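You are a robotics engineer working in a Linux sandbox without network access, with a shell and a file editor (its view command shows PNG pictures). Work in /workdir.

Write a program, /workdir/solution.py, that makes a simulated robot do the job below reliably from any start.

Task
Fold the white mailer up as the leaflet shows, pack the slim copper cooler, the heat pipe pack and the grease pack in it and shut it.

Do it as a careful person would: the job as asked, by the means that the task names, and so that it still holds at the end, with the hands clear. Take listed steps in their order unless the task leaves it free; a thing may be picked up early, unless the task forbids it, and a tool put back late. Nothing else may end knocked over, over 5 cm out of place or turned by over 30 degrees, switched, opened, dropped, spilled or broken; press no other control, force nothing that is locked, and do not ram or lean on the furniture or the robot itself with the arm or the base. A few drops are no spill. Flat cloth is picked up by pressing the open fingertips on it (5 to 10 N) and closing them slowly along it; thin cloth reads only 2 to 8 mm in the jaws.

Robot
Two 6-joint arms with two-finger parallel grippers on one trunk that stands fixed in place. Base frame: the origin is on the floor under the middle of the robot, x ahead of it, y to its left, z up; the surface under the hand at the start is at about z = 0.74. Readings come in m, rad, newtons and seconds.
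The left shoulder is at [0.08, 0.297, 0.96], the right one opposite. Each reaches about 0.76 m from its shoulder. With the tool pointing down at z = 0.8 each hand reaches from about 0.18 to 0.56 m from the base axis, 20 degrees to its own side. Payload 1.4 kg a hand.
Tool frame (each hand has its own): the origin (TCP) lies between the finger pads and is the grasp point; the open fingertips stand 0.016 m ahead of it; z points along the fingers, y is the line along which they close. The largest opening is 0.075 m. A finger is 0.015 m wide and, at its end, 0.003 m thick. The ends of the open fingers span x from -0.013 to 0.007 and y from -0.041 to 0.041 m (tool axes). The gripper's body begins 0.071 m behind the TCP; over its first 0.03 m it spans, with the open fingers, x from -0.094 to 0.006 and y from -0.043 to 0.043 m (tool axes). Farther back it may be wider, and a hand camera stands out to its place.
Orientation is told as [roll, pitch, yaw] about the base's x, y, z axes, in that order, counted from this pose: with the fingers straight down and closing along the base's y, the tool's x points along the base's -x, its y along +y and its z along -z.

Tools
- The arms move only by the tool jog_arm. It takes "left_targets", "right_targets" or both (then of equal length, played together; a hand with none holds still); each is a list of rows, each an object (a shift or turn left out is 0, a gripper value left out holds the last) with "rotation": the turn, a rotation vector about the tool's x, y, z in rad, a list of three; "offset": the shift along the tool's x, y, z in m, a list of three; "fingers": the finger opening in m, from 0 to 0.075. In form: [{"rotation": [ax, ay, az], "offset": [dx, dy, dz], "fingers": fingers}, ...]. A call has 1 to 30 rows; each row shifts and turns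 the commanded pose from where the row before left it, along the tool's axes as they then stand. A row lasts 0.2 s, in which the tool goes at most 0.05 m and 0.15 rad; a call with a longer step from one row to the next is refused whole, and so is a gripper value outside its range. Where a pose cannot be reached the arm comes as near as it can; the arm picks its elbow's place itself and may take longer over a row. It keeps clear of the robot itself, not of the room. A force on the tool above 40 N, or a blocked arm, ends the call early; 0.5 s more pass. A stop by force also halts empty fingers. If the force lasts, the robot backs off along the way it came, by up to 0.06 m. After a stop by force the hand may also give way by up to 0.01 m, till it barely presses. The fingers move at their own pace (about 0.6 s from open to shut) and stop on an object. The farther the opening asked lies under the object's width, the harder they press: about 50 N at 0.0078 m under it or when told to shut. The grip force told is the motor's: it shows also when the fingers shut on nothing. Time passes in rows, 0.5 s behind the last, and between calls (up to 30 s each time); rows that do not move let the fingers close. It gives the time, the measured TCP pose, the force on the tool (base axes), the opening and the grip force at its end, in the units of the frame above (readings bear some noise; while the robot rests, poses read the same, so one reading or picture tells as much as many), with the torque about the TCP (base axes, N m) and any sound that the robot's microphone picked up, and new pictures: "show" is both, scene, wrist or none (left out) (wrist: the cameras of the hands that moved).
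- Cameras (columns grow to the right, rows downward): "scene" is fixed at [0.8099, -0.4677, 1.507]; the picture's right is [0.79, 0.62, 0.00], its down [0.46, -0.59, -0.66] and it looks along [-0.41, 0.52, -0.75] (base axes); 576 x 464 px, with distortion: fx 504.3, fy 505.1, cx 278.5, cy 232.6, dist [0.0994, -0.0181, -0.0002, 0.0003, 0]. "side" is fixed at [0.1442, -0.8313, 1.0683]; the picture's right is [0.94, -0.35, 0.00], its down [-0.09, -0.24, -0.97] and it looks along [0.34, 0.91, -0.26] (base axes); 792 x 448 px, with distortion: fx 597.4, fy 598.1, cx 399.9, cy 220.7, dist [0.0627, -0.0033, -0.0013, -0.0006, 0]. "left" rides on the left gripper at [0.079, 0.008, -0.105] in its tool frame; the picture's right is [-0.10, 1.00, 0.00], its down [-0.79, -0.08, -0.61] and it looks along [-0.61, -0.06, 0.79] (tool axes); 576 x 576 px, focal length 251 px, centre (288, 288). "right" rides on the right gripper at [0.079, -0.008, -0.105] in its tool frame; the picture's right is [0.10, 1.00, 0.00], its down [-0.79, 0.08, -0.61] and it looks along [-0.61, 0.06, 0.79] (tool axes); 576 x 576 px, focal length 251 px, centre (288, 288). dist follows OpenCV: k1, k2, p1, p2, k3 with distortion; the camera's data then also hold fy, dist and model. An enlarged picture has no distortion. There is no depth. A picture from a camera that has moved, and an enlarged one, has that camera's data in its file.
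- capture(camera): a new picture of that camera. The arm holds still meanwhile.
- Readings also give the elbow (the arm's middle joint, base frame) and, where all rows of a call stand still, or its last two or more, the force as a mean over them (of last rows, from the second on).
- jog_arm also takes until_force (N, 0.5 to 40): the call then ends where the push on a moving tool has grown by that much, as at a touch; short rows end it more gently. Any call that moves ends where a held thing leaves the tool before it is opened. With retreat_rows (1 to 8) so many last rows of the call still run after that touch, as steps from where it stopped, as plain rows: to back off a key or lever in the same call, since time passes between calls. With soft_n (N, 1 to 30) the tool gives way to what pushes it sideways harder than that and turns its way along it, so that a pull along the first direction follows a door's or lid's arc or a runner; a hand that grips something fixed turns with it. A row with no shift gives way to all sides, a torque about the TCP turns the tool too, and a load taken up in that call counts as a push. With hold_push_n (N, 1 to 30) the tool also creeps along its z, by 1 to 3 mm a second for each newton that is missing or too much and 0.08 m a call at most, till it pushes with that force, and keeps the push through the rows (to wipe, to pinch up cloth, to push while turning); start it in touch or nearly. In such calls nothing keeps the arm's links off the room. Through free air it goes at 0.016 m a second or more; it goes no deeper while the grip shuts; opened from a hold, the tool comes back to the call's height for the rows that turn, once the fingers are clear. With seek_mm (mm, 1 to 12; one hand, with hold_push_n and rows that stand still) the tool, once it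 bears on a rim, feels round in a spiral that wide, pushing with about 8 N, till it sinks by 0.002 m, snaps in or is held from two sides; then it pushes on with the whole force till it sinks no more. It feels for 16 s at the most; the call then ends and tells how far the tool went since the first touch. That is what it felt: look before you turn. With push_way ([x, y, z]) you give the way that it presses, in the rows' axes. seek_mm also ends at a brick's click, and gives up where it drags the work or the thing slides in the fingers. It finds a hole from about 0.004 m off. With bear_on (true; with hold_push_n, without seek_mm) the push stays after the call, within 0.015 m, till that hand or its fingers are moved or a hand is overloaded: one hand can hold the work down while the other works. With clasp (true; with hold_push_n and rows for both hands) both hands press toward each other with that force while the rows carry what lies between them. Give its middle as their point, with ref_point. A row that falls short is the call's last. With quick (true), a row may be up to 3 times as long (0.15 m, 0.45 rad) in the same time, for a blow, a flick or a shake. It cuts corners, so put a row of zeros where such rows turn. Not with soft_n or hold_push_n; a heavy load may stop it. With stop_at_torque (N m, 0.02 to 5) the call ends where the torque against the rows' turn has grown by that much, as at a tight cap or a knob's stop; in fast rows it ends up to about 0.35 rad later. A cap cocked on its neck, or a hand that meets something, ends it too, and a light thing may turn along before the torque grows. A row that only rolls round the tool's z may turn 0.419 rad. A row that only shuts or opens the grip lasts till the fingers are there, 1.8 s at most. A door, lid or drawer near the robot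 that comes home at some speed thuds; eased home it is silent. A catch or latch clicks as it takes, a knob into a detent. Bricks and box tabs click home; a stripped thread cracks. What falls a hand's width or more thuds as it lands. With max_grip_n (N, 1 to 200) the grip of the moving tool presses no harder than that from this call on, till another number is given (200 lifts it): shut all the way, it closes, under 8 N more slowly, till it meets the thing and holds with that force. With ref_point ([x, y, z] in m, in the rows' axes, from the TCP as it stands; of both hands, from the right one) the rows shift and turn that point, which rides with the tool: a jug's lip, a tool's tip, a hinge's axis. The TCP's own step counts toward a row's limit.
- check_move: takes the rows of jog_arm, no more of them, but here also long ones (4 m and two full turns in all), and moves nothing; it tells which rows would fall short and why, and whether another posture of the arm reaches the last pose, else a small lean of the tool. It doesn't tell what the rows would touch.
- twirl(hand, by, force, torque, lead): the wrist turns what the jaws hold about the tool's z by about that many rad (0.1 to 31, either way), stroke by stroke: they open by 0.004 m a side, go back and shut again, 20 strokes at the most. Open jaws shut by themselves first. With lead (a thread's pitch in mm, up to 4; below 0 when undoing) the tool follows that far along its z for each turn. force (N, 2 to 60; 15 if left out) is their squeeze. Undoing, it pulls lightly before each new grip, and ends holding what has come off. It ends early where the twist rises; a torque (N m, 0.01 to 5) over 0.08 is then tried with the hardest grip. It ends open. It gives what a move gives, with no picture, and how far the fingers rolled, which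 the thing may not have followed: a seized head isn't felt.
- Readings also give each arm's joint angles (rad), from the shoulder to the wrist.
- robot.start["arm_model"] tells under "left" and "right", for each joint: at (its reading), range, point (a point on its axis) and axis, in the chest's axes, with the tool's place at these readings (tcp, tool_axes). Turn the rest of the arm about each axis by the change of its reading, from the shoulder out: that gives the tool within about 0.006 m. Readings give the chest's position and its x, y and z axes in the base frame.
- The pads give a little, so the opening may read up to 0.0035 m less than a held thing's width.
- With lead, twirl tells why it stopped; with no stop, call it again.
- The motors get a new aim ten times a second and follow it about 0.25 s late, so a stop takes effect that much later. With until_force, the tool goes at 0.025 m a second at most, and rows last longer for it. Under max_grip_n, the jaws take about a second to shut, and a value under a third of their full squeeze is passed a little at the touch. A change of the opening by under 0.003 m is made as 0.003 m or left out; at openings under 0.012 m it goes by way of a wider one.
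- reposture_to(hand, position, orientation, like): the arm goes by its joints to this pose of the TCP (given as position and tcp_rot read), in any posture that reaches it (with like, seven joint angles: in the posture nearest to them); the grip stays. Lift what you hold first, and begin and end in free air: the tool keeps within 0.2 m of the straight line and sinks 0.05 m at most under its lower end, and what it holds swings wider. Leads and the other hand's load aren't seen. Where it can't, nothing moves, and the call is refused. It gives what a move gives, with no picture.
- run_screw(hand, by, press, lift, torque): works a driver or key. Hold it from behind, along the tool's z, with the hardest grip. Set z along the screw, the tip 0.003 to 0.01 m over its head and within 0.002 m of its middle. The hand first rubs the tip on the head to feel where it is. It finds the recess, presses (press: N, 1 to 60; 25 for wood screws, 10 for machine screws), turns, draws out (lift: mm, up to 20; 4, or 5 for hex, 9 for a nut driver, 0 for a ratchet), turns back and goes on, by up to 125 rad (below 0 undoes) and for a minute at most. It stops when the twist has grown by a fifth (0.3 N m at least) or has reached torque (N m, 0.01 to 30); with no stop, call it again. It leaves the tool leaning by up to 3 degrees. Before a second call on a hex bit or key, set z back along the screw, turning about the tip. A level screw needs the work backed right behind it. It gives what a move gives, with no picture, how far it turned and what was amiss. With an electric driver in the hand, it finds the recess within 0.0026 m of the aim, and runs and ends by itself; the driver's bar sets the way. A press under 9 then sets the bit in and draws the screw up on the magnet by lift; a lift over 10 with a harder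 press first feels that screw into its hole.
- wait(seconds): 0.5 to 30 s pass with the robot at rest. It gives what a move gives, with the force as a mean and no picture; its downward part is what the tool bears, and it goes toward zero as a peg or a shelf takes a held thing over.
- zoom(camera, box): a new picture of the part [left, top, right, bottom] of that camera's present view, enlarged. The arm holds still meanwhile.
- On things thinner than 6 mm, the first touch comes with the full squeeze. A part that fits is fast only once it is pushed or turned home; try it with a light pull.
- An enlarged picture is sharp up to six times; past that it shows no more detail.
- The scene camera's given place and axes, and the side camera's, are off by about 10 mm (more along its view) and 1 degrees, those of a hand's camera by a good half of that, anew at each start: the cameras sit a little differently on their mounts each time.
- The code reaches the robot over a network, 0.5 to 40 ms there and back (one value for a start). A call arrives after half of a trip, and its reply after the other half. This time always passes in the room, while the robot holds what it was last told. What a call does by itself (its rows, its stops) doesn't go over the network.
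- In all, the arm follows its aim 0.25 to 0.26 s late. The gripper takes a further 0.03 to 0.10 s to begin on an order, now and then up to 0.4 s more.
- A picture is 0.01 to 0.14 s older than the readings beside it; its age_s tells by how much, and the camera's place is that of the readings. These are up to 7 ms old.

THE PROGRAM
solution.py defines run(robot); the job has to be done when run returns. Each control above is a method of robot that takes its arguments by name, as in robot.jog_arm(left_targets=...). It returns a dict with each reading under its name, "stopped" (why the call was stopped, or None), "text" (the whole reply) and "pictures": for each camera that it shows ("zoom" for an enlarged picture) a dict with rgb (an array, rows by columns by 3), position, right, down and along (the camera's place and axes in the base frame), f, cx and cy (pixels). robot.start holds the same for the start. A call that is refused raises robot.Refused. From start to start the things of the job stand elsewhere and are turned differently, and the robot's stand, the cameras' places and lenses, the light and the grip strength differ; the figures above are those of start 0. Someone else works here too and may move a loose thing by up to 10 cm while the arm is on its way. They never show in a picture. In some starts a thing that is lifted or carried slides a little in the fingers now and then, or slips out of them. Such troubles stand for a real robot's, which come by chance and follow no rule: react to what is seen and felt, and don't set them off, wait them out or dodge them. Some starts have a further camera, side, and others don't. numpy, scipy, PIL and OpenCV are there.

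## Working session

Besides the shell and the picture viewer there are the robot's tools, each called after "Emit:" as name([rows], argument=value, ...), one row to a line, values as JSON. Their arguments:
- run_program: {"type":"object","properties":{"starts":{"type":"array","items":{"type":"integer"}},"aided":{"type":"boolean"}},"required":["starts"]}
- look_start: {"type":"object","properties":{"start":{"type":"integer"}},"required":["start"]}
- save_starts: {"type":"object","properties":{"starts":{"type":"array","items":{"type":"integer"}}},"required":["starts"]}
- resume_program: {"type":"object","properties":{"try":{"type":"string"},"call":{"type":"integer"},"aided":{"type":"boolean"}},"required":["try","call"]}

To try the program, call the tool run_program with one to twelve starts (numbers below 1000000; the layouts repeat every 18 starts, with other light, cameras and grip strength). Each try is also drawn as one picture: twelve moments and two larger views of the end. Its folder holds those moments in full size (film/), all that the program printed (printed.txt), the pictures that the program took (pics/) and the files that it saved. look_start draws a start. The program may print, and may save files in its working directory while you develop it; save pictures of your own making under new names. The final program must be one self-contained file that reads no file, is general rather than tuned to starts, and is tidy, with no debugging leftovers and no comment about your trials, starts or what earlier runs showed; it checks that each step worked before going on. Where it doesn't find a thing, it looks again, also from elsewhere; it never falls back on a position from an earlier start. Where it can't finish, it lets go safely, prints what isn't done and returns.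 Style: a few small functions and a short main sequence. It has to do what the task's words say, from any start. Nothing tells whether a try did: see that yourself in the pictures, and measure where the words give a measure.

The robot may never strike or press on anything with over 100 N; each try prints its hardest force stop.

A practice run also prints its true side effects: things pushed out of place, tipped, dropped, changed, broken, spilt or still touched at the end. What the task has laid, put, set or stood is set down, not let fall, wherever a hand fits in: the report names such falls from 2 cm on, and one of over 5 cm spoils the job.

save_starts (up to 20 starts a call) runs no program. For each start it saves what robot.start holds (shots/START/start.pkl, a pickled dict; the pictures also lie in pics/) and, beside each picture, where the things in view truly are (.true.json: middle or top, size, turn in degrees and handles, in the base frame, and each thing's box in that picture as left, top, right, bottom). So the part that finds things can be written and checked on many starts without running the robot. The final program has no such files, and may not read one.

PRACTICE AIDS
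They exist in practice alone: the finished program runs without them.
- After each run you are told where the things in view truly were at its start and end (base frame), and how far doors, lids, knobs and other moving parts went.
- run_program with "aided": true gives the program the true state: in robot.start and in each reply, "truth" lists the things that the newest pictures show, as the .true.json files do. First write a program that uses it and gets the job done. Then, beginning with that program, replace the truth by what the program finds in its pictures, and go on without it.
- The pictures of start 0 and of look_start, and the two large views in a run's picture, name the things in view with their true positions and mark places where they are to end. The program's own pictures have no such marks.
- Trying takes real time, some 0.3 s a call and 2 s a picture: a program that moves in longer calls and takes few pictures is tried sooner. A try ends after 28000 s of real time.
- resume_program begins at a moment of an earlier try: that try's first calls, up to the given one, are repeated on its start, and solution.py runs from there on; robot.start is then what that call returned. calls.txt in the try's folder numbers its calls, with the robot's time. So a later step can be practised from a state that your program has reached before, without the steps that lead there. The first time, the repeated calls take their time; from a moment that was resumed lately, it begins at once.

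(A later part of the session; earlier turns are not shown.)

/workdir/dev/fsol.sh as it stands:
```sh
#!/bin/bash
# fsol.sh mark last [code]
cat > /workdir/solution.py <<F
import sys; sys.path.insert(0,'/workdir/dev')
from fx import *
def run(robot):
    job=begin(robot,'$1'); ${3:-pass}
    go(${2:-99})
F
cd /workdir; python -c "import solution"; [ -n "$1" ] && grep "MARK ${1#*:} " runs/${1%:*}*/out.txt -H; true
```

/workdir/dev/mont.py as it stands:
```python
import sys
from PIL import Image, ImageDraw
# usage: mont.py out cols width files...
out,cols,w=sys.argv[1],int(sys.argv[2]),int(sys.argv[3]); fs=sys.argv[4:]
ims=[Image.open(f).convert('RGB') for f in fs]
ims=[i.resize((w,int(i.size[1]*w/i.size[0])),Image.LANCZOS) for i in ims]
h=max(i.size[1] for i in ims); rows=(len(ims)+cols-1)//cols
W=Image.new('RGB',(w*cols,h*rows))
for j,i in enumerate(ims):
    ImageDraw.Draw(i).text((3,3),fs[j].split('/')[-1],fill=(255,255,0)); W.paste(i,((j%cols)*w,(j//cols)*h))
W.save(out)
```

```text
truly, at the end (base frame, m): white mailer middle [0.373, -0.001, 0.741], turned -90.0 degrees; slim copper cooler middle [0.369, -0.001, 0.751], turned 89.0 degrees; white mailer inside top [0.377, -0.001, 0.743], turned -90.0 degrees; heat pipe pack middle [0.362, -0.005, 0.767], turned -90.0 degrees; grease pack middle [0.361, -0.002, 0.783], turned -90.0 degrees; white mailer right wall top middle [0.373, -0.091, 0.809], turned to 93.6 degrees (shut 90.0, open 0.0); white mailer left wall top middle [0.373, 0.089, 0.809], turned to 93.4 degrees (shut 90.0, open 0.0); white mailer left front ear middle [0.341, 0.089, 0.774], turned to 89.5 degrees (shut 90.0, open 0.0); white mailer right lid wing middle [0.374, -0.082, 0.782], turned to 92.8 degrees (shut 90.0, open 0.0); white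 mailer left lid wing middle [0.375, 0.079, 0.782], turned to 94.1 degrees (shut 90.0, open 0.0); white mailer right front ear middle [0.341, -0.091, 0.774], turned to 89.5 degrees (shut 90.0, open 0.0); white mailer right outer wall middle [0.373, -0.094, 0.776], turned to 89.6 degrees (shut 90.0, open 0.0); white mailer left outer wall middle [0.373, 0.093, 0.776], turned to 89.6 degrees (shut 90.0, open 0.0); white mailer right inner wall middle [0.373, -0.087, 0.776], turned to 85.8 degrees (shut 90.0, open 0.0); white mailer left inner wall middle [0.373, 0.086, 0.776], turned to 86.0 degrees (shut 90.0, open 0.0); white mailer lid middle [0.373, -0.001, 0.807], turned to 91.5 degrees (shut 90.0, open 0.0)
truly, parts that move: white mailer right front ear turns from 90 (shut) to 0 (open) degrees: -0 at the start, -68.9 to 149.7 on the way, 89.5 at the end; white mailer right outer wall turns from 90 (shut) to 0 (open) degrees: -0 at the start, -0.3 to 90.4 on the way, 89.6 at the end; white mailer right wall top turns from 90 (shut) to 0 (open) degrees: 0 at the start, -0.2 to 99.3 on the way, 93.6 at the end; white mailer right inner wall turns from 90 (shut) to 0 (open) degrees: 0 at the start, 0 to 110.8 on the way, 85.8 at the end; white mailer left front ear turns from 90 (shut) to 0 (open) degrees: -0 at the start, -68.9 to 150.5 on the way, 89.5 at the end; white mailer front wall turns from 90 (shut) to 0 (open) degrees: 0 at the start, 0 to 158.3 on the way, 89.4 at the end; white mailer right back ear turns from 90 (shut) to 0 (open) degrees: 0 at the start, 0 to 158.9 on the way, 89.5 at the end; white mailer left outer wall turns from 90 (shut) to 0 (open) degrees: -0 at the start, -0.1 to 90.4 on the way, 89.6 at the end

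start 1060: the program ran to its end; ended at 1156 s after 1121 calls; force stops 0; side effects: none; picture: runs/143_start1060/film.png
truly, at the start (base frame, m): white mailer middle [0.364, 0.011, 0.741], turned -128.0 degrees; slim copper cooler middle [0.664, 0.292, 0.748], turned -171.0 degrees; white mailer inside top [0.367, 0.008, 0.743], turned -128.0 degrees; heat pipe pack middle [0.586, -0.291, 0.748], turned -27.0 degrees; grease pack middle [0.48, 0.293, 0.748], turned -176.0 degrees; white mailer right outer wall middle [0.286, -0.09, 0.741], turned to -0.0 degrees (shut 90.0, open 0.0); white mailer right front ear middle [0.223, -0.026, 0.741], turned to -0.0 degrees (shut 90.0, open 0.0); white mailer right wall top middle [0.263, -0.119, 0.741], turned to 0.0 degrees (shut 90.0, open 0.0); white mailer right inner wall middle [0.24, -0.149, 0.741], turned to 0.0 degrees (shut 90.0, open 0.0); white mailer right back ear middle [0.364, -0.135, 0.741], turned to 0.0 degrees (shut 90.0, open 0.0); white mailer front wall middle [0.292, 0.066, 0.741], turned to 0.0 degrees (shut 90.0, open 0.0); white mailer back wall middle [0.435, -0.045, 0.741], turned to -0.0 degrees (shut 90.0, open 0.0); white mailer right lid wing middle [0.44, -0.184, 0.741], turned to 0.0 degrees (shut 90.0, open 0.0); white mailer left front ear middle [0.364, 0.156, 0.741], turned to -0.0 degrees (shut 90.0, open 0.0); white mailer lid middle [0.505, -0.099, 0.741], turned to -0.0 degrees (shut 90.0, open 0.0); white mailer left outer wall middle [0.442, 0.112, 0.741], turned to -0.0 degrees (shut 90.0, open 0.0)
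truly, at the end (base frame, m): white mailer middle [0.368, -0.006, 0.741], turned -92.0 degrees; slim copper cooler middle [0.365, 0.0, 0.751], turned 88.0 degrees; white mailer inside top [0.372, -0.006, 0.743], turned -92.0 degrees; heat pipe pack middle [0.36, -0.018, 0.767], turned 91.0 degrees; grease pack middle [0.358, -0.008, 0.783], turned 90.0 degrees; white mailer right wall top middle [0.366, -0.096, 0.809], turned to 93.0 degrees (shut 90.0, open 0.0); white mailer left wall top middle [0.371, 0.084, 0.809], turned to 93.4 degrees (shut 90.0, open 0.0); white mailer right lid wing middle [0.368, -0.086, 0.782], turned to 94.3 degrees (shut 90.0, open 0.0); white mailer right front ear middle [0.334, -0.095, 0.774], turned to 89.5 degrees (shut 90.0, open 0.0); white mailer right outer wall middle [0.366, -0.099, 0.776], turned to 89.6 degrees (shut 90.0, open 0.0); white mailer left lid wing middle [0.372, 0.074, 0.782], turned to 94.2 degrees (shut 90.0, open 0.0); white mailer left front ear middle [0.339, 0.085, 0.774], turned to 89.5 degrees (shut 90.0, open 0.0); white mailer right inner wall middle [0.366, -0.092, 0.776], turned to 86.4 degrees (shut 90.0, open 0.0); white mailer left outer wall middle [0.371, 0.088, 0.776], turned to 89.6 degrees (shut 90.0, open 0.0); white mailer left inner wall middle [0.371, 0.081, 0.776], turned to 86.0 degrees (shut 90.0, open 0.0); white mailer lid middle [0.369, -0.006, 0.807], turned to 91.5 degrees (shut 90.0, open 0.0)
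truly, parts that move: white mailer right outer wall turns from 90 (shut) to 0 (open) degrees: -0 at the start, -0.1 to 90.4 on the way, 89.6 at the end; white mailer right front ear turns from 90 (shut) to 0 (open) degrees: -0 at the start, -64.9 to 151.1 on the way, 89.5 at the end; white mailer right wall top turns from 90 (shut) to 0 (open) degrees: 0 at the start, -3 to 98.6 on the way, 93 at the end; white mailer right inner wall turns from 90 (shut) to 0 (open) degrees: 0 at the start, 0 to 110.9 on the way, 86.4 at the end; white mailer right back ear turns from 90 (shut) to 0 (open) degrees: 0 at the start, 0 to 159.1 on the way, 89.5 at the end; white mailer front wall turns from 90 (shut) to 0 (open) degrees: 0 at the start, 0 to 157.1 on the way, 89.4 at the end; white mailer back wall turns from 90 (shut) to 0 (open) degrees: -0 at the start, -0 to 90.9 on the way, 90.9 at the end; white mailer right lid wing turns from 90 (shut) to 0 (open) degrees: 0 at the start, -0.5 to 157.7 on the way, 94.3 at the end

start 1061: the program ran to its end; ended at 1227 s after 1227 calls; force stops 0; side effects: none; picture: runs/143_start1061/film.png
truly, at the start (base frame, m): white mailer middle [0.329, -0.156, 0.741], turned -36.0 degrees; slim copper cooler middle [0.306, 0.162, 0.748], turned -31.0 degrees; white mailer inside top [0.331, -0.153, 0.743], turned -36.0 degrees; heat pipe pack middle [0.315, -0.38, 0.748], turned 13.0 degrees; grease pack middle [0.549, 0.224, 0.748], turned 176.0 degrees; white mailer left lid wing middle [0.346, 0.052, 0.741], turned to 0.0 degrees (shut 90.0, open 0.0); white mailer front wall middle [0.276, -0.229, 0.741], turned to 0.0 degrees (shut 90.0, open 0.0); white mailer right outer wall middle [0.432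, -0.23, 0.741], turned to -0.0 degrees (shut 90.0, open 0.0); white mailer right front ear middle [0.37, -0.296, 0.741], turned to -0.0 degrees (shut 90.0, open 0.0); white mailer left back ear middle [0.287, -0.016, 0.741], turned to 0.0 degrees (shut 90.0, open 0.0); white mailer back wall middle [0.382, -0.082, 0.741], turned to -0.0 degrees (shut 90.0, open 0.0); white mailer right wall top middle [0.463, -0.252, 0.741], turned to 0.0 degrees (shut 90.0, open 0.0); white mailer right back ear middle [0.474, -0.151, 0.741], turned to 0.0 degrees (shut 90.0, open 0.0); white mailer lid middle [0.433, -0.01, 0.741], turned to -0.0 degrees (shut 90.0, open 0.0); white mailer tuck flap middle [0.483, 0.059, 0.741], turned to -0.0 degrees (shut 90.0, open 0.0); white mailer right inner wall middle [0.492, -0.274, 0.741], turned to 0.0 degrees (shut 90.0, open 0.0)
truly, at the end (base frame, m): white mailer middle [0.376, -0.003, 0.741], turned -90.0 degrees; slim copper cooler middle [0.372, -0.004, 0.751], turned -90.0 degrees; white mailer inside top [0.38, -0.003, 0.743], turned -90.0 degrees; heat pipe pack middle [0.363, -0.007, 0.767], turned 91.0 degrees; grease pack middle [0.365, -0.004, 0.783], turned 90.0 degrees; white mailer right wall top middle [0.377, -0.093, 0.809], turned to 93.2 degrees (shut 90.0, open 0.0); white mailer left wall top middle [0.376, 0.087, 0.809], turned to 93.0 degrees (shut 90.0, open 0.0); white mailer right front ear middle [0.345, -0.093, 0.774], turned to 89.5 degrees (shut 90.0, open 0.0); white mailer right lid wing middle [0.378, -0.084, 0.782], turned to 92.4 degrees (shut 90.0, open 0.0); white mailer left front ear middle [0.344, 0.087, 0.774], turned to 89.5 degrees (shut 90.0, open 0.0); white mailer left lid wing middle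 [0.378, 0.077, 0.782], turned to 93.6 degrees (shut 90.0, open 0.0); white mailer right outer wall middle [0.377, -0.097, 0.776], turned to 89.6 degrees (shut 90.0, open 0.0); white mailer right inner wall middle [0.377, -0.089, 0.776], turned to 86.2 degrees (shut 90.0, open 0.0); white mailer left outer wall middle [0.376, 0.091, 0.776], turned to 89.6 degrees (shut 90.0, open 0.0); white mailer left inner wall middle [0.376, 0.083, 0.776], turned to 86.4 degrees (shut 90.0, open 0.0); white mailer lid middle [0.377, -0.003, 0.807], turned to 91.5 degrees (shut 90.0, open 0.0)
truly, parts that move: white mailer left lid wing turns from 90 (shut) to 0 (open) degrees: 0 at the start, -0.5 to 156.3 on the way, 93.6 at the end; white mailer front wall turns from 90 (shut) to 0 (open) degrees: 0 at the start, 0 to 158 on the way, 89.4 at the end; white mailer right outer wall turns from 90 (shut) to 0 (open) degrees: -0 at the start, -0.1 to 90.4 on the way, 89.6 at the end; white mailer right front ear turns from 90 (shut) to 0 (open) degrees: -0 at the start, -67.8 to 149.8 on the way, 89.5 at the end; white mailer left back ear turns from 90 (shut) to 0 (open) degrees: 0 at the start, 0 to 157.2 on the way, 89.5 at the end; white mailer back wall turns from 90 (shut) to 0 (open) degrees: -0 at the start, -0 to 90.9 on the way, 90.9 at the end; white mailer right wall top turns from 90 (shut) to 0 (open) degrees: 0 at the start, -2.6 to 99.4 on the way, 93.2 at the end; white mailer right back ear turns from 90 (shut) to 0 (open) degrees: 0 at the start, 0 to 156.6 on the way, 89.5 at the end

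start 1062: the program ran to its end; ended at 688 s after 739 calls; force stops 0; side effects: none; picture: runs/143_start1062/film.png
truly, at the start (base frame, m): white mailer middle [0.306, 0.029, 0.741], turned -98.0 degrees; slim copper cooler middle [0.273, 0.392, 0.748], turned -37.0 degrees; white mailer inside top [0.31, 0.028, 0.743], turned -98.0 degrees; heat pipe pack middle [0.433, -0.296, 0.748], turned 123.0 degrees; grease pack middle [0.486, 0.25, 0.748], turned -15.0 degrees; white mailer right outer wall middle [0.287, -0.097, 0.741], turned to -0.0 degrees (shut 90.0, open 0.0); white mailer right front ear middle [0.201, -0.072, 0.741], turned to -0.0 degrees (shut 90.0, open 0.0); white mailer front wall middle [0.217, 0.042, 0.741], turned to 0.0 degrees (shut 90.0, open 0.0); white mailer right wall top middle [0.282, -0.134, 0.741], turned to 0.0 degrees (shut 90.0, open 0.0); white mailer left outer wall middle [0.325, 0.155, 0.741], turned to -0.0 degrees (shut 90.0, open 0.0); white mailer left wall top middle [0.33, 0.192, 0.741], turned to 0.0 degrees (shut 90.0, open 0.0); white mailer left front ear middle [0.235, 0.156, 0.741], turned to -0.0 degrees (shut 90.0, open 0.0); white mailer right back ear middle [0.377, -0.098, 0.741], turned to 0.0 degrees (shut 90.0, open 0.0); white mailer back wall middle [0.396, 0.015, 0.741], turned to -0.0 degrees (shut 90.0, open 0.0); white mailer left inner wall middle [0.335, 0.228, 0.741], turned to 0.0 degrees (shut 90.0, open 0.0); white mailer right inner wall middle [0.277, -0.171, 0.741], turned to 0.0 degrees (shut 90.0, open 0.0)
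truly, at the end (base frame, m): white mailer middle [0.359, 0.006, 0.741], turned -91.0 degrees; slim copper cooler middle [0.273, 0.392, 0.748], turned -37.0 degrees; white mailer inside top [0.363, 0.006, 0.743], turned -91.0 degrees; heat pipe pack middle [0.424, -0.4, 0.748], turned -180.0 degrees; grease pack middle [0.426, 0.401, 0.748], turned 0.0 degrees; white mailer left inner wall middle [0.362, 0.207, 0.746], turned to 7.8 degrees (shut 90.0, open 0.0); white mailer left lid wing middle [0.419, 0.113, 0.864], turned to 0.0 degrees (shut 90.0, open 0.0); white mailer right lid wing middle [0.416, -0.102, 0.864], turned to 0.0 degrees (shut 90.0, open 0.0); white mailer left wall top middle [0.361, 0.171, 0.742], turned to 0.0 degrees (shut 90.0, open 0.0); white mailer right wall top middle [0.357, -0.084, 0.809], turned to 92.0 degrees (shut 90.0, open 0.0); white mailer left front ear middle [0.328, 0.098, 0.774], turned to 85.7 degrees (shut 90.0, open 0.0); white mailer left outer wall middle [0.361, 0.134, 0.742], turned to 0.2 degrees (shut 90.0, open 0.0); white mailer right front ear middle [0.326, -0.083, 0.774], turned to 89.5 degrees (shut 90.0, open 0.0); white mailer right outer wall middle [0.357, -0.087, 0.776], turned to 89.6 degrees (shut 90.0, open 0.0); white mailer left back ear middle [0.392, 0.095, 0.774], turned to 92.0 degrees (shut 90.0, open 0.0); white mailer right inner wall middle [0.357, -0.08, 0.776], turned to 87.4 degrees (shut 90.0, open 0.0)
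truly, parts that move: white mailer right outer wall turns from 90 (shut) to 0 (open) degrees: -0 at the start, -0.1 to 90.4 on the way, 89.6 at the end; white mailer right front ear turns from 90 (shut) to 0 (open) degrees: -0 at the start, -58.4 to 150 on the way, 89.5 at the end; white mailer front wall turns from 90 (shut) to 0 (open) degrees: 0 at the start, 0 to 155.1 on the way, 89.5 at the end; white mailer right wall top turns from 90 (shut) to 0 (open) degrees: 0 at the start, -0.2 to 99.9 on the way, 92 at the end; white mailer left outer wall turns from 90 (shut) to 0 (open) degrees: -0 at the start, -0.1 to 0.2 on the way, 0.2 at the end; white mailer left wall top turns from 90 (shut) to 0 (open) degrees: 0 at the start, 0 to 6.7 on the way, 0 at the end; white mailer left front ear turns from 90 (shut) to 0 (open) degrees: -0 at the start, -58.4 to 147.8 on the way, 85.7 at the end; white mailer right back ear turns from 90 (shut) to 0 (open) degrees: 0 at the start, 0 to 158.1 on the way, 89.5 at the end
Gave up: the mailer was lost from sight. Not done: fold the back wall and the right side, fold the left side, fold the right wing, fold the left wing, fold the flap, pack the slim copper cooler, pack the heat pipe pack, pack the grease pack, shut the lid.

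start 1063: the program ran to its end; ended at 1209 s after 1207 calls; force stops 1, the hardest at 40 N; side effects: none; picture: runs/143_start1063/film.png
truly, at the start (base frame, m): white mailer middle [0.445, 0.072, 0.741], turned -66.0 degrees; slim copper cooler middle [0.456, 0.494, 0.748], turned 56.0 degrees; white mailer inside top [0.449, 0.073, 0.743], turned -66.0 degrees; heat pipe pack middle [0.628, -0.268, 0.748], turned 1.0 degrees; grease pack middle [0.463, 0.38, 0.748], turned 34.0 degrees; white mailer front wall middle [0.363, 0.035, 0.741], turned to 0.0 degrees (shut 90.0, open 0.0); white mailer right front ear middle [0.411, -0.07, 0.741], turned to -0.0 degrees (shut 90.0, open 0.0); white mailer left inner wall middle [0.363, 0.256, 0.741], turned to 0.0 degrees (shut 90.0, open 0.0); white mailer left wall top middle [0.378, 0.222, 0.741], turned to 0.0 degrees (shut 90.0, open 0.0); white mailer left outer wall middle [0.393, 0.188, 0.741], turned to -0.0 degrees (shut 90.0, open 0.0); white mailer left front ear middle [0.317, 0.14, 0.741], turned to -0.0 degrees (shut 90.0, open 0.0); white mailer left back ear middle [0.48, 0.213, 0.741], turned to 0.0 degrees (shut 90.0, open 0.0); white mailer right outer wall middle [0.497, -0.045, 0.741], turned to -0.0 degrees (shut 90.0, open 0.0); white mailer right wall top middle [0.513, -0.079, 0.741], turned to 0.0 degrees (shut 90.0, open 0.0); white mailer right inner wall middle [0.528, -0.112, 0.741], turned to 0.0 degrees (shut 90.0, open 0.0); white mailer back wall middle [0.528, 0.109, 0.741], turned to -0.0 degrees (shut 90.0, open 0.0)
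truly, at the end (base frame, m): white mailer middle [0.354, 0.003, 0.741], turned -99.0 degrees; slim copper cooler middle [0.351, 0.009, 0.751], turned -100.0 degrees; white mailer inside top [0.358, 0.002, 0.743], turned -99.0 degrees; heat pipe pack middle [0.343, -0.004, 0.767], turned 81.0 degrees; grease pack middle [0.341, 0.004, 0.783], turned -100.0 degrees; white mailer right wall top middle [0.341, -0.086, 0.809], turned to 93.6 degrees (shut 90.0, open 0.0); white mailer left wall top middle [0.368, 0.092, 0.809], turned to 93.6 degrees (shut 90.0, open 0.0); white mailer right lid wing middle [0.344, -0.077, 0.782], turned to 92.7 degrees (shut 90.0, open 0.0); white mailer right outer wall middle [0.34, -0.09, 0.776], turned to 89.6 degrees (shut 90.0, open 0.0); white mailer left front ear middle [0.336, 0.097, 0.774], turned to 89.5 degrees (shut 90.0, open 0.0); white mailer left lid wing middle [0.368, 0.082, 0.782], turned to 94.1 degrees (shut 90.0, open 0.0); white mailer right inner wall middle [0.341, -0.082, 0.776], turned to 85.7 degrees (shut 90.0, open 0.0); white mailer right front ear middle [0.309, -0.081, 0.774], turned to 89.5 degrees (shut 90.0, open 0.0); white mailer left outer wall middle [0.368, 0.095, 0.776], turned to 89.6 degrees (shut 90.0, open 0.0); white mailer left inner wall middle [0.367, 0.088, 0.776], turned to 85.8 degrees (shut 90.0, open 0.0); white mailer right back ear middle [0.371, -0.091, 0.774], turned to 89.5 degrees (shut 90.0, open 0.0)
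truly, parts that move: white mailer front wall turns from 90 (shut) to 0 (open) degrees: 0 at the start, 0 to 157.3 on the way, 89.4 at the end; white mailer right front ear turns from 90 (shut) to 0 (open) degrees: -0 at the start, -65.4 to 152.3 on the way, 89.5 at the end; white mailer left inner wall turns from 90 (shut) to 0 (open) degrees: 0 at the start, 0 to 110.2 on the way, 85.8 at the end; white mailer left wall top turns from 90 (shut) to 0 (open) degrees: 0 at the start, -2.7 to 98.9 on the way, 93.6 at the end; white mailer left outer wall turns from 90 (shut) to 0 (open) degrees: -0 at the start, -0.5 to 90.4 on the way, 89.6 at the end; white mailer left front ear turns from 90 (shut) to 0 (open) degrees: -0 at the start, -65.4 to 148.5 on the way, 89.5 at the end; white mailer left back ear turns from 90 (shut) to 0 (open) degrees: 0 at the start, 0 to 157 on the way, 89.5 at the end; white mailer right outer wall turns from 90 (shut) to 0 (open) degrees: -0 at the start, -0.1 to 90.4 on the way, 89.6 at the end
```

```bash
cd /workdir/runs/143_start1062; ls; tail -48 calls.txt | cut -c1-160; ls pics | tail -40 | tr '\n' ' '; grep -n -i "stop" ../143_start1063/calls.txt | head; for d in ../143_*; do echo $d $(cat $d/printed.txt | wc -c); done
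```

```text
calls.txt
film
film.png
pics
printed.txt
solution.py
692 645.8 s check_move
693 647.3 s jog_arm
694 647.3 s check_move
695 648.0 s jog_arm
696 648.0 s check_move
697 650.9 s jog_arm
698 651.0 s check_move
699 652.7 s jog_arm
700 652.7 s check_move
701 655.8 s jog_arm
702 655.8 s check_move
703 657.0 s jog_arm
704 657.0 s check_move
705 659.3 s jog_arm
706 660.3 s wait
707 660.3 s capture
708 660.4 s capture
709 660.4 s check_move
710 663.9 s jog_arm
711 665.0 s wait
712 665.0 s capture
713 665.0 s capture
714 667.0 s check_move
715 670.7 s jog_arm
716 671.7 s wait
717 671.8 s capture
718 671.8 s capture
719 671.9 s check_move
720 673.6 s jog_arm
721 674.6 s wait
722 674.6 s capture
723 674.6 s capture
724 674.7 s check_move
725 676.8 s jog_arm
726 677.8 s wait
727 677.8 s capture
728 677.9 s capture
729 678.0 s check_move
730 679.5 s jog_arm
731 680.5 s wait
732 680.5 s capture
733 680.5 s capture
734 684.4 s check_move
735 685.7 s jog_arm
736 685.7 s check_move
737 686.6 s jog_arm
738 686.6 s check_move
739 687.6 s jog_arm
624_right.json 624_right.png 625_left.json 625_left.png 649_right.json 649_right.png 650_left.json 650_left.png 654_right.json 654_right.png 655_left.json 655_left.png 710_right.json 710_right.png 714_right.json 714_right.png 756_right.json 756_right.png 757_left.json 757_left.png 761_right.json 761_right.png 762_left.json 762_left.png 766_right.json 766_right.png 767_left.json 767_left.png 771_right.json 771_right.png 772_left.json 772_left.png 776_right.json 776_right.png 777_left.json 777_left.png 781_right.json 781_right.png 782_left.json 782_left.png ../143_start1054 0
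../143_start1055 0
../143_start1056 0
../143_start1057 0
../143_start1058 0
../143_start1059 0
../143_start1060 0
../143_start1061 0
../143_start1062 256
../143_start1063 0
```

View /workdir/runs/143_start1062/film.png

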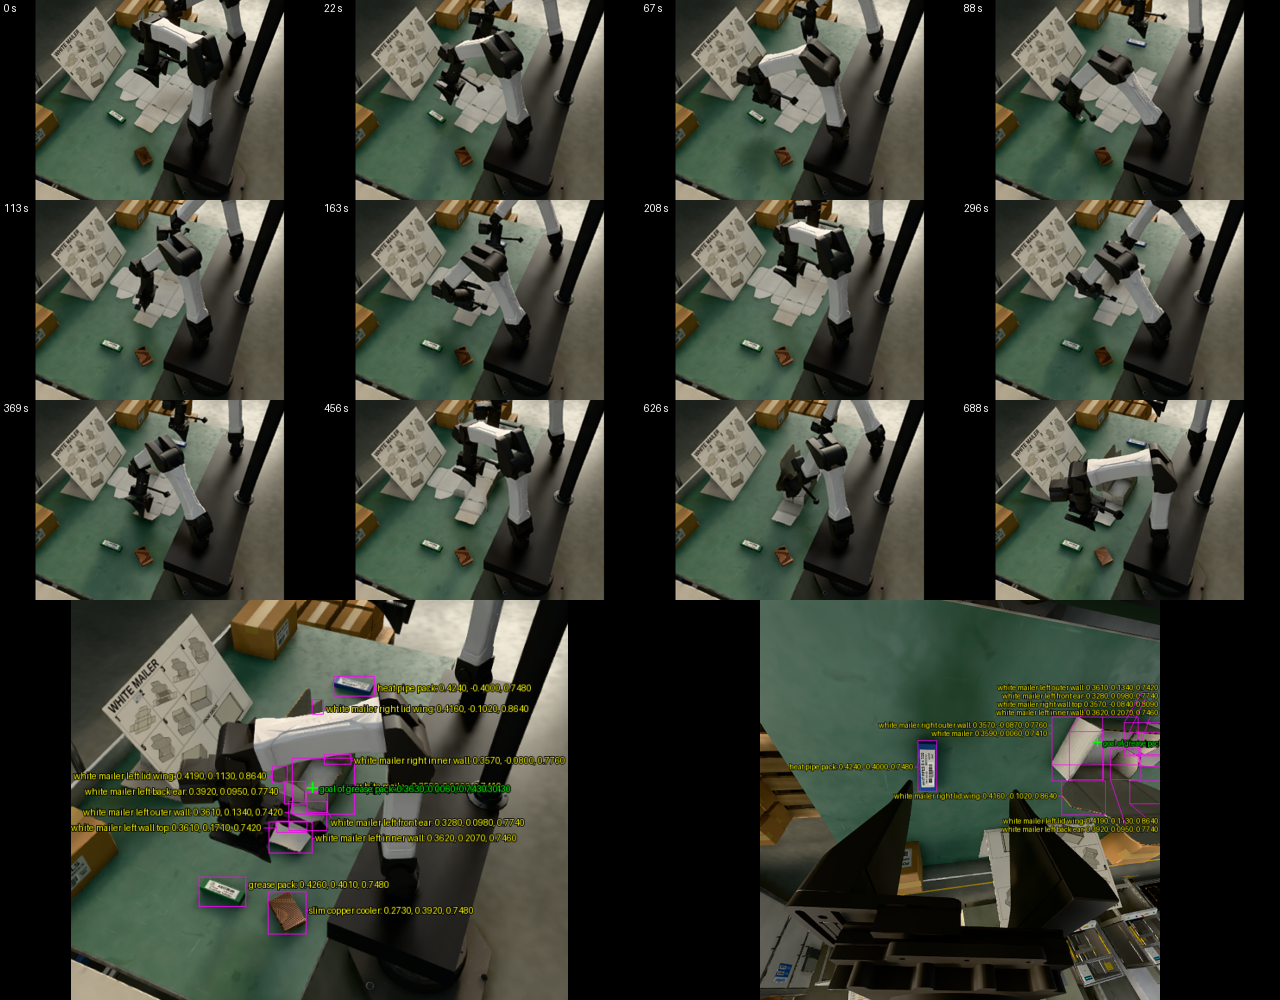

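```bash
cd /workdir/runs/143_start1062/pics; python /workdir/dev/mont.py /workdir/pics/m.png 4 380 756_right.png 757_left.png 761_right.png 762_left.png 766_right.png 767_left.png 771_right.png 772_left.png; cd /workdir/dev; ./fsol.sh "" 99
```

```text
(no output)
```

View /workdir/pics/m.png

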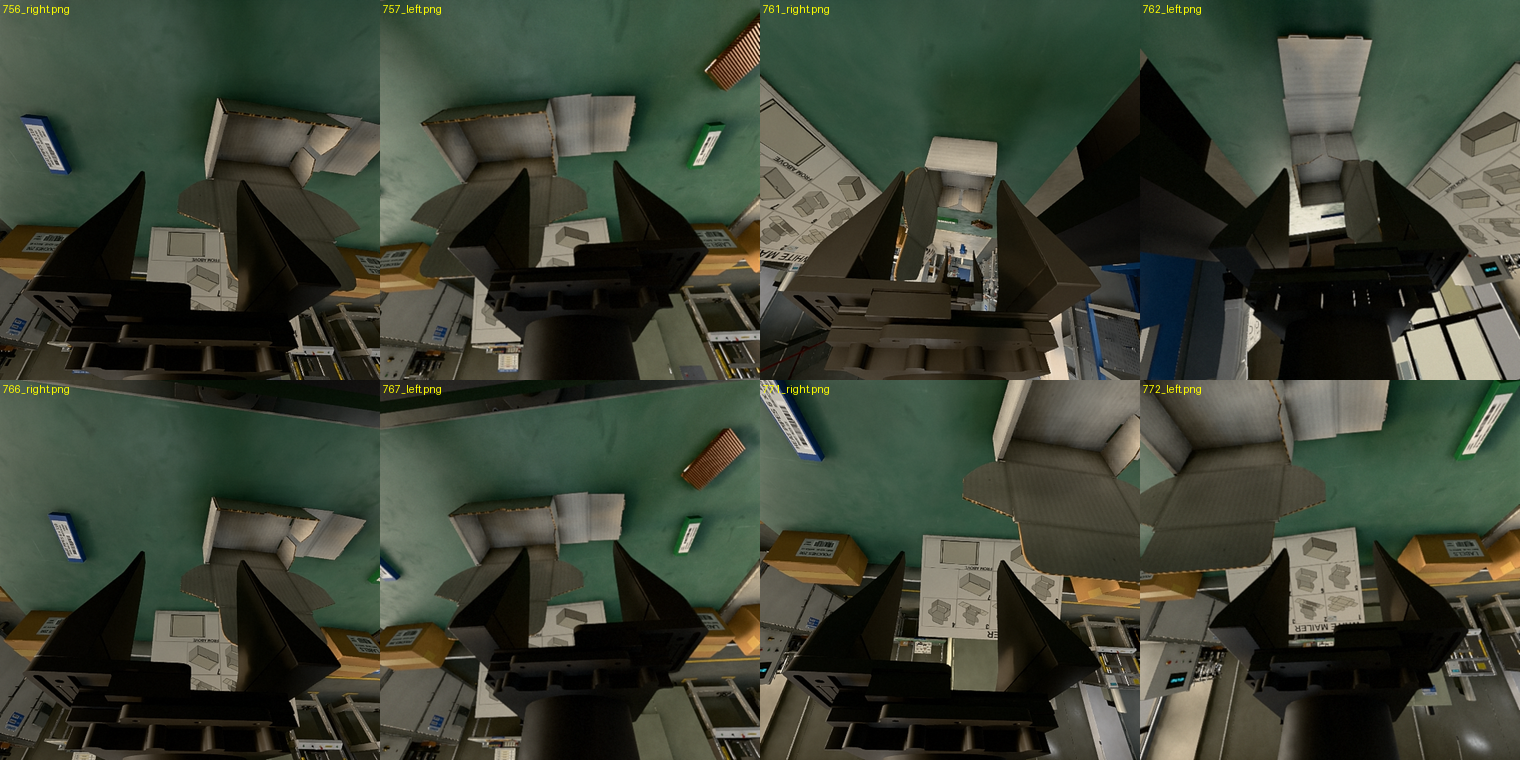

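Emit:
run_program(starts=[1062,1063], aided=true)

```text
start 1062: the program ran to its end; ended at 689 s after 746 calls; force stops 0; side effects: none; picture: runs/144_start1062/film.png
truly, at the start (base frame, m): white mailer middle [0.306, 0.029, 0.741], turned -98.0 degrees; slim copper cooler middle [0.273, 0.392, 0.748], turned -37.0 degrees; white mailer inside top [0.31, 0.028, 0.743], turned -98.0 degrees; heat pipe pack middle [0.433, -0.296, 0.748], turned 123.0 degrees; grease pack middle [0.486, 0.25, 0.748], turned -15.0 degrees; white mailer right outer wall middle [0.287, -0.097, 0.741], turned to -0.0 degrees (shut 90.0, open 0.0); white mailer right front ear middle [0.201, -0.072, 0.741], turned to -0.0 degrees (shut 90.0, open 0.0); white mailer front wall middle [0.217, 0.042, 0.741], turned to 0.0 degrees (shut 90.0, open 0.0); white mailer right wall top middle [0.282, -0.134, 0.741], turned to 0.0 degrees (shut 90.0, open 0.0); white mailer left outer wall middle [0.325, 0.155, 0.741], turned to -0.0 degrees (shut 90.0, open 0.0); white mailer left wall top middle [0.33, 0.192, 0.741], turned to 0.0 degrees (shut 90.0, open 0.0); white mailer left front ear middle [0.235, 0.156, 0.741], turned to -0.0 degrees (shut 90.0, open 0.0); white mailer right back ear middle [0.377, -0.098, 0.741], turned to 0.0 degrees (shut 90.0, open 0.0); white mailer back wall middle [0.396, 0.015, 0.741], turned to -0.0 degrees (shut 90.0, open 0.0); white mailer left inner wall middle [0.335, 0.228, 0.741], turned to 0.0 degrees (shut 90.0, open 0.0); white mailer right inner wall middle [0.277, -0.171, 0.741], turned to 0.0 degrees (shut 90.0, open 0.0)
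truly, at the end (base frame, m): white mailer middle [0.366, 0.002, 0.741], turned -91.0 degrees; slim copper cooler middle [0.273, 0.392, 0.748], turned -37.0 degrees; white mailer inside top [0.37, 0.002, 0.743], turned -91.0 degrees; heat pipe pack middle [0.426, -0.4, 0.748], turned -180.0 degrees; grease pack middle [0.425, 0.401, 0.748], turned 0.0 degrees; white mailer left inner wall middle [0.369, 0.203, 0.747], turned to 8.7 degrees (shut 90.0, open 0.0); white mailer left lid wing middle [0.425, 0.108, 0.864], turned to 0.0 degrees (shut 90.0, open 0.0); white mailer right lid wing middle [0.423, -0.106, 0.864], turned to 0.0 degrees (shut 90.0, open 0.0); white mailer left wall top middle [0.368, 0.166, 0.742], turned to 0.3 degrees (shut 90.0, open 0.0); white mailer right wall top middle [0.365, -0.089, 0.809], turned to 92.1 degrees (shut 90.0, open 0.0); white mailer left front ear middle [0.335, 0.094, 0.775], turned to 85.2 degrees (shut 90.0, open 0.0); white mailer left outer wall middle [0.368, 0.129, 0.742], turned to 0.1 degrees (shut 90.0, open 0.0); white mailer right front ear middle [0.333, -0.088, 0.775], turned to 89.5 degrees (shut 90.0, open 0.0); white mailer right outer wall middle [0.365, -0.092, 0.776], turned to 89.6 degrees (shut 90.0, open 0.0); white mailer right inner wall middle [0.365, -0.085, 0.776], turned to 87.3 degrees (shut 90.0, open 0.0); white mailer left back ear middle [0.399, 0.091, 0.774], turned to 91.4 degrees (shut 90.0, open 0.0)
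truly, parts that move: white mailer right outer wall turns from 90 (shut) to 0 (open) degrees: -0 at the start, -0 to 90.4 on the way, 89.6 at the end; white mailer right front ear turns from 90 (shut) to 0 (open) degrees: -0 at the start, -31.2 to 149.5 on the way, 89.5 at the end; white mailer front wall turns from 90 (shut) to 0 (open) degrees: 0 at the start, 0 to 148 on the way, 88 at the end; white mailer right wall top turns from 90 (shut) to 0 (open) degrees: 0 at the start, -0.1 to 99.3 on the way, 92.1 at the end; white mailer left outer wall turns from 90 (shut) to 0 (open) degrees: -0 at the start, -0.1 to 0.1 on the way, 0.1 at the end; white mailer left wall top turns from 90 (shut) to 0 (open) degrees: 0 at the start, 0 to 5.6 on the way, 0.3 at the end; white mailer left front ear turns from 90 (shut) to 0 (open) degrees: -0 at the start, -31.2 to 148 on the way, 85.2 at the end; white mailer right back ear turns from 90 (shut) to 0 (open) degrees: 0 at the start, 0 to 157 on the way, 89.5 at the end

start 1063: the program ran to its end; ended at 1356 s after 1425 calls; force stops 2, the hardest at 42 N; side effects: none; picture: runs/144_start1063/film.png
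truly, at the start (base frame, m): white mailer middle [0.445, 0.072, 0.741], turned -66.0 degrees; slim copper cooler middle [0.456, 0.494, 0.748], turned 56.0 degrees; white mailer inside top [0.449, 0.073, 0.743], turned -66.0 degrees; heat pipe pack middle [0.628, -0.268, 0.748], turned 1.0 degrees; grease pack middle [0.463, 0.38, 0.748], turned 34.0 degrees; white mailer front wall middle [0.363, 0.035, 0.741], turned to 0.0 degrees (shut 90.0, open 0.0); white mailer right front ear middle [0.411, -0.07, 0.741], turned to -0.0 degrees (shut 90.0, open 0.0); white mailer left inner wall middle [0.363, 0.256, 0.741], turned to 0.0 degrees (shut 90.0, open 0.0); white mailer left wall top middle [0.378, 0.222, 0.741], turned to 0.0 degrees (shut 90.0, open 0.0); white mailer left outer wall middle [0.393, 0.188, 0.741], turned to -0.0 degrees (shut 90.0, open 0.0); white mailer left front ear middle [0.317, 0.14, 0.741], turned to -0.0 degrees (shut 90.0, open 0.0); white mailer left back ear middle [0.48, 0.213, 0.741], turned to 0.0 degrees (shut 90.0, open 0.0); white mailer right outer wall middle [0.497, -0.045, 0.741], turned to -0.0 degrees (shut 90.0, open 0.0); white mailer right wall top middle [0.513, -0.079, 0.741], turned to 0.0 degrees (shut 90.0, open 0.0); white mailer right inner wall middle [0.528, -0.112, 0.741], turned to 0.0 degrees (shut 90.0, open 0.0); white mailer back wall middle [0.528, 0.109, 0.741], turned to -0.0 degrees (shut 90.0, open 0.0)
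truly, at the end (base frame, m): white mailer middle [0.288, -0.063, 0.777], turned -114.0 degrees; slim copper cooler middle [0.456, 0.494, 0.748], turned 56.0 degrees; white mailer inside top [0.291, -0.064, 0.775], turned -114.0 degrees; heat pipe pack middle [0.628, -0.268, 0.748], turned 1.0 degrees; grease pack middle [0.463, 0.38, 0.748], turned 34.0 degrees; white mailer right inner wall middle [0.249, -0.228, 0.816], turned to 72.2 degrees (shut 90.0, open 0.0); white mailer right wall top middle [0.231, -0.216, 0.789], turned to 2.9 degrees (shut 90.0, open 0.0); white mailer right front ear middle [0.244, -0.143, 0.83], turned to 87.9 degrees (shut 90.0, open 0.0); white mailer right outer wall middle [0.241, -0.18, 0.783], turned to 13.1 degrees (shut 90.0, open 0.0); white mailer right back ear middle [0.317, -0.186, 0.764], turned to 63.6 degrees (shut 90.0, open 0.0); white mailer right lid wing middle [0.397, -0.228, 0.742], turned to -0.2 degrees (shut 90.0, open 0.0); white mailer left inner wall middle [0.373, 0.119, 0.783], turned to 8.7 degrees (shut 90.0, open 0.0); white mailer left wall top middle [0.355, 0.088, 0.779], turned to 0.4 degrees (shut 90.0, open 0.0); white mailer front wall middle [0.261, -0.051, 0.842], turned to 77.9 degrees (shut 90.0, open 0.0); white mailer left front ear middle [0.319, 0.029, 0.831], turned to 75.3 degrees (shut 90.0, open 0.0); white mailer lid middle [0.441, -0.13, 0.742], turned to -1.2 degrees (shut 90.0, open 0.0)
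truly, parts that move: white mailer front wall turns from 90 (shut) to 0 (open) degrees: 0 at the start, 0 to 159.1 on the way, 77.9 at the end; white mailer right front ear turns from 90 (shut) to 0 (open) degrees: -0 at the start, -71.4 to 150.9 on the way, 87.9 at the end; white mailer left inner wall turns from 90 (shut) to 0 (open) degrees: 0 at the start, 0 to 9.2 on the way, 8.7 at the end; white mailer left wall top turns from 90 (shut) to 0 (open) degrees: 0 at the start, -0.4 to 1.1 on the way, 0.4 at the end; white mailer left outer wall turns from 90 (shut) to 0 (open) degrees: -0 at the start, -0 to 14.8 on the way, 1.4 at the end; white mailer left front ear turns from 90 (shut) to 0 (open) degrees: -0 at the start, -71.4 to 149.7 on the way, 75.3 at the end; white mailer left back ear turns from 90 (shut) to 0 (open) degrees: 0 at the start, 0 to 158.2 on the way, 89.7 at the end; white mailer right outer wall turns from 90 (shut) to 0 (open) degrees: -0 at the start, -0.1 to 90.6 on the way, 13.1 at the end
```

```bash
cd /workdir/runs; tail -22 144_start1062/out.txt | cut -c1-230; echo; sed -n '/MARK 4/,$p' 144_start1063/out.txt | cut -c1-260; ls 144_start1063
```

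```text
 n07 t=293 inspect at [  1.2 361.6  -0.1] err [ 1.2  0.6 -0.1] be-=13/14 c=148
 n08 t=328 inspect at [  1.3 362.3  -0.1] err [ 1.3  1.3 -0.1] be-=92/93 c=148
--- MARK 2 call 373 t 328 F 26 cpu 36 (fold the left back ear)
 n09 t=361 inspect at [ -0.7 362.3  -0.1] err [ 0.3  1.3 -0.1] i+=11/11 c=146
--- MARK 3 call 412 t 361 F 21 cpu 38 (loosen the right side)
 n10 t=391 inspect at [ -1.2 362.2  -0.1] err [ 0.8  1.2 -0.1] i-=9/8 c=140
--- MARK 4 call 445 t 391 F 22 cpu 42 (loosen the left side)
 n11 t=428 inspect at [  2.7 353.3  -1.5] err [ 0.7  1.3 -0.5] F=8/8 c=150
 n12 t=470 inspect at [  3.1 359.    1.5] err [ 0.1  1.  -0.5] F=86/86 fe+=-14/-34 fe-=-14/-35 c=108
--- MARK 5 call 523 t 470 F 23 cpu 48 (fold the front wall)
 n13 t=506 inspect at [  3.2 359.4   1.5] err [ 0.2  1.4 -0.5] F=80/80 fe+=87/88 c=120
--- MARK 6 call 556 t 506 F 19 cpu 50 (fold the right front ear)
 n14 t=543 inspect at [  4.3 359.4   1.8] err [ 0.3  1.4 -0.2] fe-=85/88 c=120
--- MARK 7 call 589 t 543 F 18 cpu 53 (fold the left front ear)
 n15 t=576 inspect at [  4.1 358.9   1.8] err [ 0.1  0.9 -0.2] F=86/86 c=120
--- MARK 8 call 618 t 576 F 19 cpu 56 (set the front wall upright)
 n16 t=624 inspect at [  0.2 366.6  -0.2] err [ 0.2  1.6 -0.2] B=89/87 c=64
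   STOP stopped in row 5 (right hand): the held thing left the tool; the commanded pose is now the measured one <fold_side:1542 work_at:1231 attempt:1151 action:1535 roll:1515> [-0.2, -0.1, 2.6] [-0.1, 0.4, 1.4]
   SOUND click, click <fold_side:1542 work_at:1231 attempt:1151 action:1536 seat:1484>
   TROUBLE ('the mailer was lost from sight',) <fold_side:1542 work_at:1232 inspect:913>
 n17 t=688 inspect at [ -0.2 367.3  -0.6] err [1.8 1.3 0.4] fe+=90/90 i+=87/90 o+=90/90 t+=92/90 c=49
FAILED fold the back wall and the right side Trouble('the mailer was lost from sight') ['fold_side:1542', 'work_at:1232', 'g:49', 'inspect:913']

--- MARK 4 call 433 t 394 F 22 cpu 44 (loosen the left side)
 n09 t=430 inspect at [  1.4 360.1  -0.1] err [-2.6 -2.9 -0.1] F=7/5 c=168
 n10 t=463 inspect at [  0.8 361.2  -0.2] err [-3.2 -2.8 -0.2] F=20/19 c=170
 n11 t=505 inspect at [  1.2 360.8  -0.2] err [-2.8 -3.2 -0.2] F=92/92 fe+=-38/-35 fe-=-38/-37 c=168
--- MARK 5 call 538 t 505 F 24 cpu 52 (fold the front wall)
 n12 t=542 inspect at [  0.6 361.2  -0.1] err [-3.4 -2.8 -0.1] F=81/81 fe+=88/85 c=171
--- MARK 6 call 571 t 542 F 19 cpu 55 (fold the right front ear)
 n13 t=578 inspect at [  1.1 361.   -0.1] err [-2.9 -3.  -0.1] fe-=87/85 c=177
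--- MARK 7 call 604 t 578 F 19 cpu 57 (fold the left front ear)
 n14 t=611 inspect at [  0.3 361.3  -0.2] err [-3.7 -2.7 -0.2] F=92/92 c=186
--- MARK 8 call 633 t 611 F 19 cpu 60 (set the front wall upright)
 n15 t=659 inspect at [ -2.3 369.7   0.4] err [-2.3 -4.3  0.4] B=89/87 be-=90/92 c=114
   STOP stopped in row 8 (right hand): the force on the tool passed its limit at 41 N (the readings are from after the stop); the commanded pose is now the me <fold_side:1542 work_at:1231 attempt:1151 action:1535 roll:1516> [0.1, 1.1, 1.3] [1.8, 1.7, 3.7]
   TROUBLE ('stopped in row 8 (right hand): the force on the tool passed its limit at 41 N (the readings are from after the stop); the commanded pose is now the measured one',) <fold_side:1542 work_at:1231 attempt:1151 action:1535 roll:1516 after_stop:438>
 n16 t=703 inspect at [-23.7 369.8   3.1] err [-2.7 -2.2  0.1] be-=93/91 i+=12/72 o+=50/49 t+=38/45 c=118
 n17 t=741 inspect at [ -2.5 368.5  -1.7] err [-0.5 -4.5  0.3] B=92/88 i+=11/73 t+=37/47 c=69
   STOP stopped in row 6 (right hand): the held thing left the tool; the commanded pose is now the measured one <fold_side:1542 work_at:1231 attempt:1151 action:1535 roll:1515> [-0.8, 0.9, 2.2] [-1.0, -2.2, 3.3]
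   STOP stopped in row 7 (right hand): the force on the tool passed its limit at 42 N (the readings are from after the stop); the commanded pose is now the me <fold_side:1542 work_at:1231 attempt:1151 action:1535 roll:1516> [0.3, 1.4, 1.0] [2.2, 0.5, 5.5]
   TROUBLE ('stopped in row 7 (right hand): the force on the tool passed its limit at 42 N (the readings are from after the stop); the commanded pose is now the measured one',) <fold_side:1542 work_at:1231 attempt:1151 action:1535 roll:1516 after_stop:438>
   REAIM right [array([ 0.7,  2.2, -4.4,  1.1,  2.4,  2.1])] <fold_side:1542 work_at:1232 inspect:905 tour:857 look:843 aim_anew:423>
 n18 t=782 inspect at [-26.4 368.8  -1.7] err [-2.4 -3.2 -0.7] i+=12/63 t+=45/46 c=128
 n19 t=820 inspect at [  4.5 373.7  -0.1] err [ 3.5 -3.3  0.9] i+=11/60 c=96
   STOP stopped in row 9 (right hand): the held thing left the tool; the commanded pose is now the measured one <fold_side:1542 work_at:1231 attempt:1151 action:1536 seat:1486> [-0.7, 0.2, 3.3] [-0.3, -2.0, -0.1]
   STOP stopped in row 7 (right hand): the held thing left the tool; the commanded pose is now the measured one <fold_side:1542 work_at:1231 attempt:1151 action:1535 roll:1514 gather_up:1509> [-0.3, 1.4, 1.8] [-0.4, -1.0, 0.4]
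 n20 t=921 inspect at [ -1.6 365.7  -5.2] err [-2.6 -4.3 -0.2] F=74/76 fe+=85/85 fe-=77/75 i+=-1/58 t+=31/42 c=122
 n21 t=959 inspect at [  1.5 376.3  -0.4] err [-3.5 -1.7 -0.4] be-=90/86 i+=-1/58 t+=31/39 c=65
   STOP stopped in row 6 (right hand): the held thing left the tool; the commanded pose is now the measured one <fold_side:1542 work_at:1231 attempt:1151 action:1535 roll:1515> [-0.8, 1.3, 3.4] [-0.9, -1.5, 1.9]
 n22 t=1059 inspect at [ -1.4 372.5  -1.6] err [-2.4 -0.5  0.4] F=82/82 be+=90/88 be-=92/90 fe+=88/83 i+=72/66 t+=39/40 c=115
 n23 t=1096 inspect at [ -0.7 349.7  -1.2] err [4.3 4.7 0.8] B=72/93 i+=69/62 t+=36/46 c=59
   TROUBLE ("right hand would fall short: row 5 (row 5: the arm would meet the robot's body; short by 0.008 m and 0.017 rad; no clear posture reaches the last pose from here; it does with the tool turned by [-0. <fold_side:1542 work_at:1231 attempt:1151 action
   STOP stopped in row 6 (right hand): the held thing left the tool; the commanded pose is now the measured one <fold_side:1542 work_at:1231 attempt:1151 action:1535 roll:1515> [-1.1, 0.2, 1.5] [0.3, 0.3, 0.2]
   TROUBLE ("right hand would fall short: row 5 (row 5: the arm would meet the robot's body; short by 0.006 m and 0.017 rad; no clear posture reaches the last pose from here; it does with the tool turned by [-0. <fold_side:1542 work_at:1231 attempt:1151 action
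   TROUBLE ("right hand would fall short: row 5 (row 5: the arm would meet the robot's body; short by 0.007 m and 0.017 rad; no clear posture reaches the last pose from here; it does with the tool turned by [-0. <fold_side:1542 work_at:1231 attempt:1151 action
 n24 t=1190 inspect at [  1.  341.2  -6.5] err [ -5.  -16.8  -0.5] be+=85/83 i+=73/62 i-=9/27 t+=4/47 c=78
   TROUBLE ('the jaws missed the card',) <fold_side:1542 work_at:1231 attempt:1151 action:1532 steady_for:1522 raise_back_wall:1425 pinch:1398>
 n25 t=1243 inspect at [-48.5 350.5  -6.1] err [-1.5 -0.5  0.9] be+=64/66 fe-=77/67 i+=73/56 o+=15/11 t+=3/40 c=108
   TROUBLE ('the jaws missed the card',) <fold_side:1542 work_at:1231 attempt:1151 action:1532 steady_for:1522 raise_back_wall:1425 pinch:1398>
 n26 t=1293 inspect at [ 93.5 285.  -25.2] err [ -8.5 -13.   -0.2] B=40/-1 F=75/90 fe-=77/68 i+=72/56 i-=9/21 t+=3/41 c=75
   TROUBLE ('the jaws missed the card',) <fold_side:1542 work_at:1231 attempt:1151 action:1532 steady_for:1522 raise_back_wall:1425 pinch:1398>
   TROUBLE ('the mailer was lost from sight',) <fold_side:1542 work_at:1232 inspect:913>
 n27 t=1356 inspect at [ 55.3 274.3 -23.8] err [ -7.7 -13.7   0.2] B=39/-1 F=78/90 i+=72/60 i-=9/24 o+=13/41 t+=3/45 c=77
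FAILED fold the back wall and the right side Trouble('the mailer was lost from sight') ['fold_side:1542', 'work_at:1232', 'g:49', 'inspect:913']
calls.txt
film
film.png
mark_0.pkl
mark_1.pkl
mark_2.pkl
mark_3.pkl
mark_4.pkl
mark_5.pkl
mark_6.pkl
mark_7.pkl
mark_8.pkl
n01_survey.pkl
n02_survey.pkl
n03_inspect.pkl
n04_inspect.pkl
n05_inspect.pkl
n06_inspect.pkl
n07_inspect.pkl
n08_inspect.pkl
n09_inspect.pkl
n10_inspect.pkl
n11_inspect.pkl
n12_inspect.pkl
n13_inspect.pkl
n14_inspect.pkl
n15_inspect.pkl
n16_inspect.pkl
n17_inspect.pkl
n18_inspect.pkl
n19_inspect.pkl
n20_inspect.pkl
n21_inspect.pkl
n22_inspect.pkl
n23_inspect.pkl
n24_inspect.pkl
n25_inspect.pkl
n26_inspect.pkl
n27_inspect.pkl
out.txt
pics
printed.txt
solution.py
start.pkl
```

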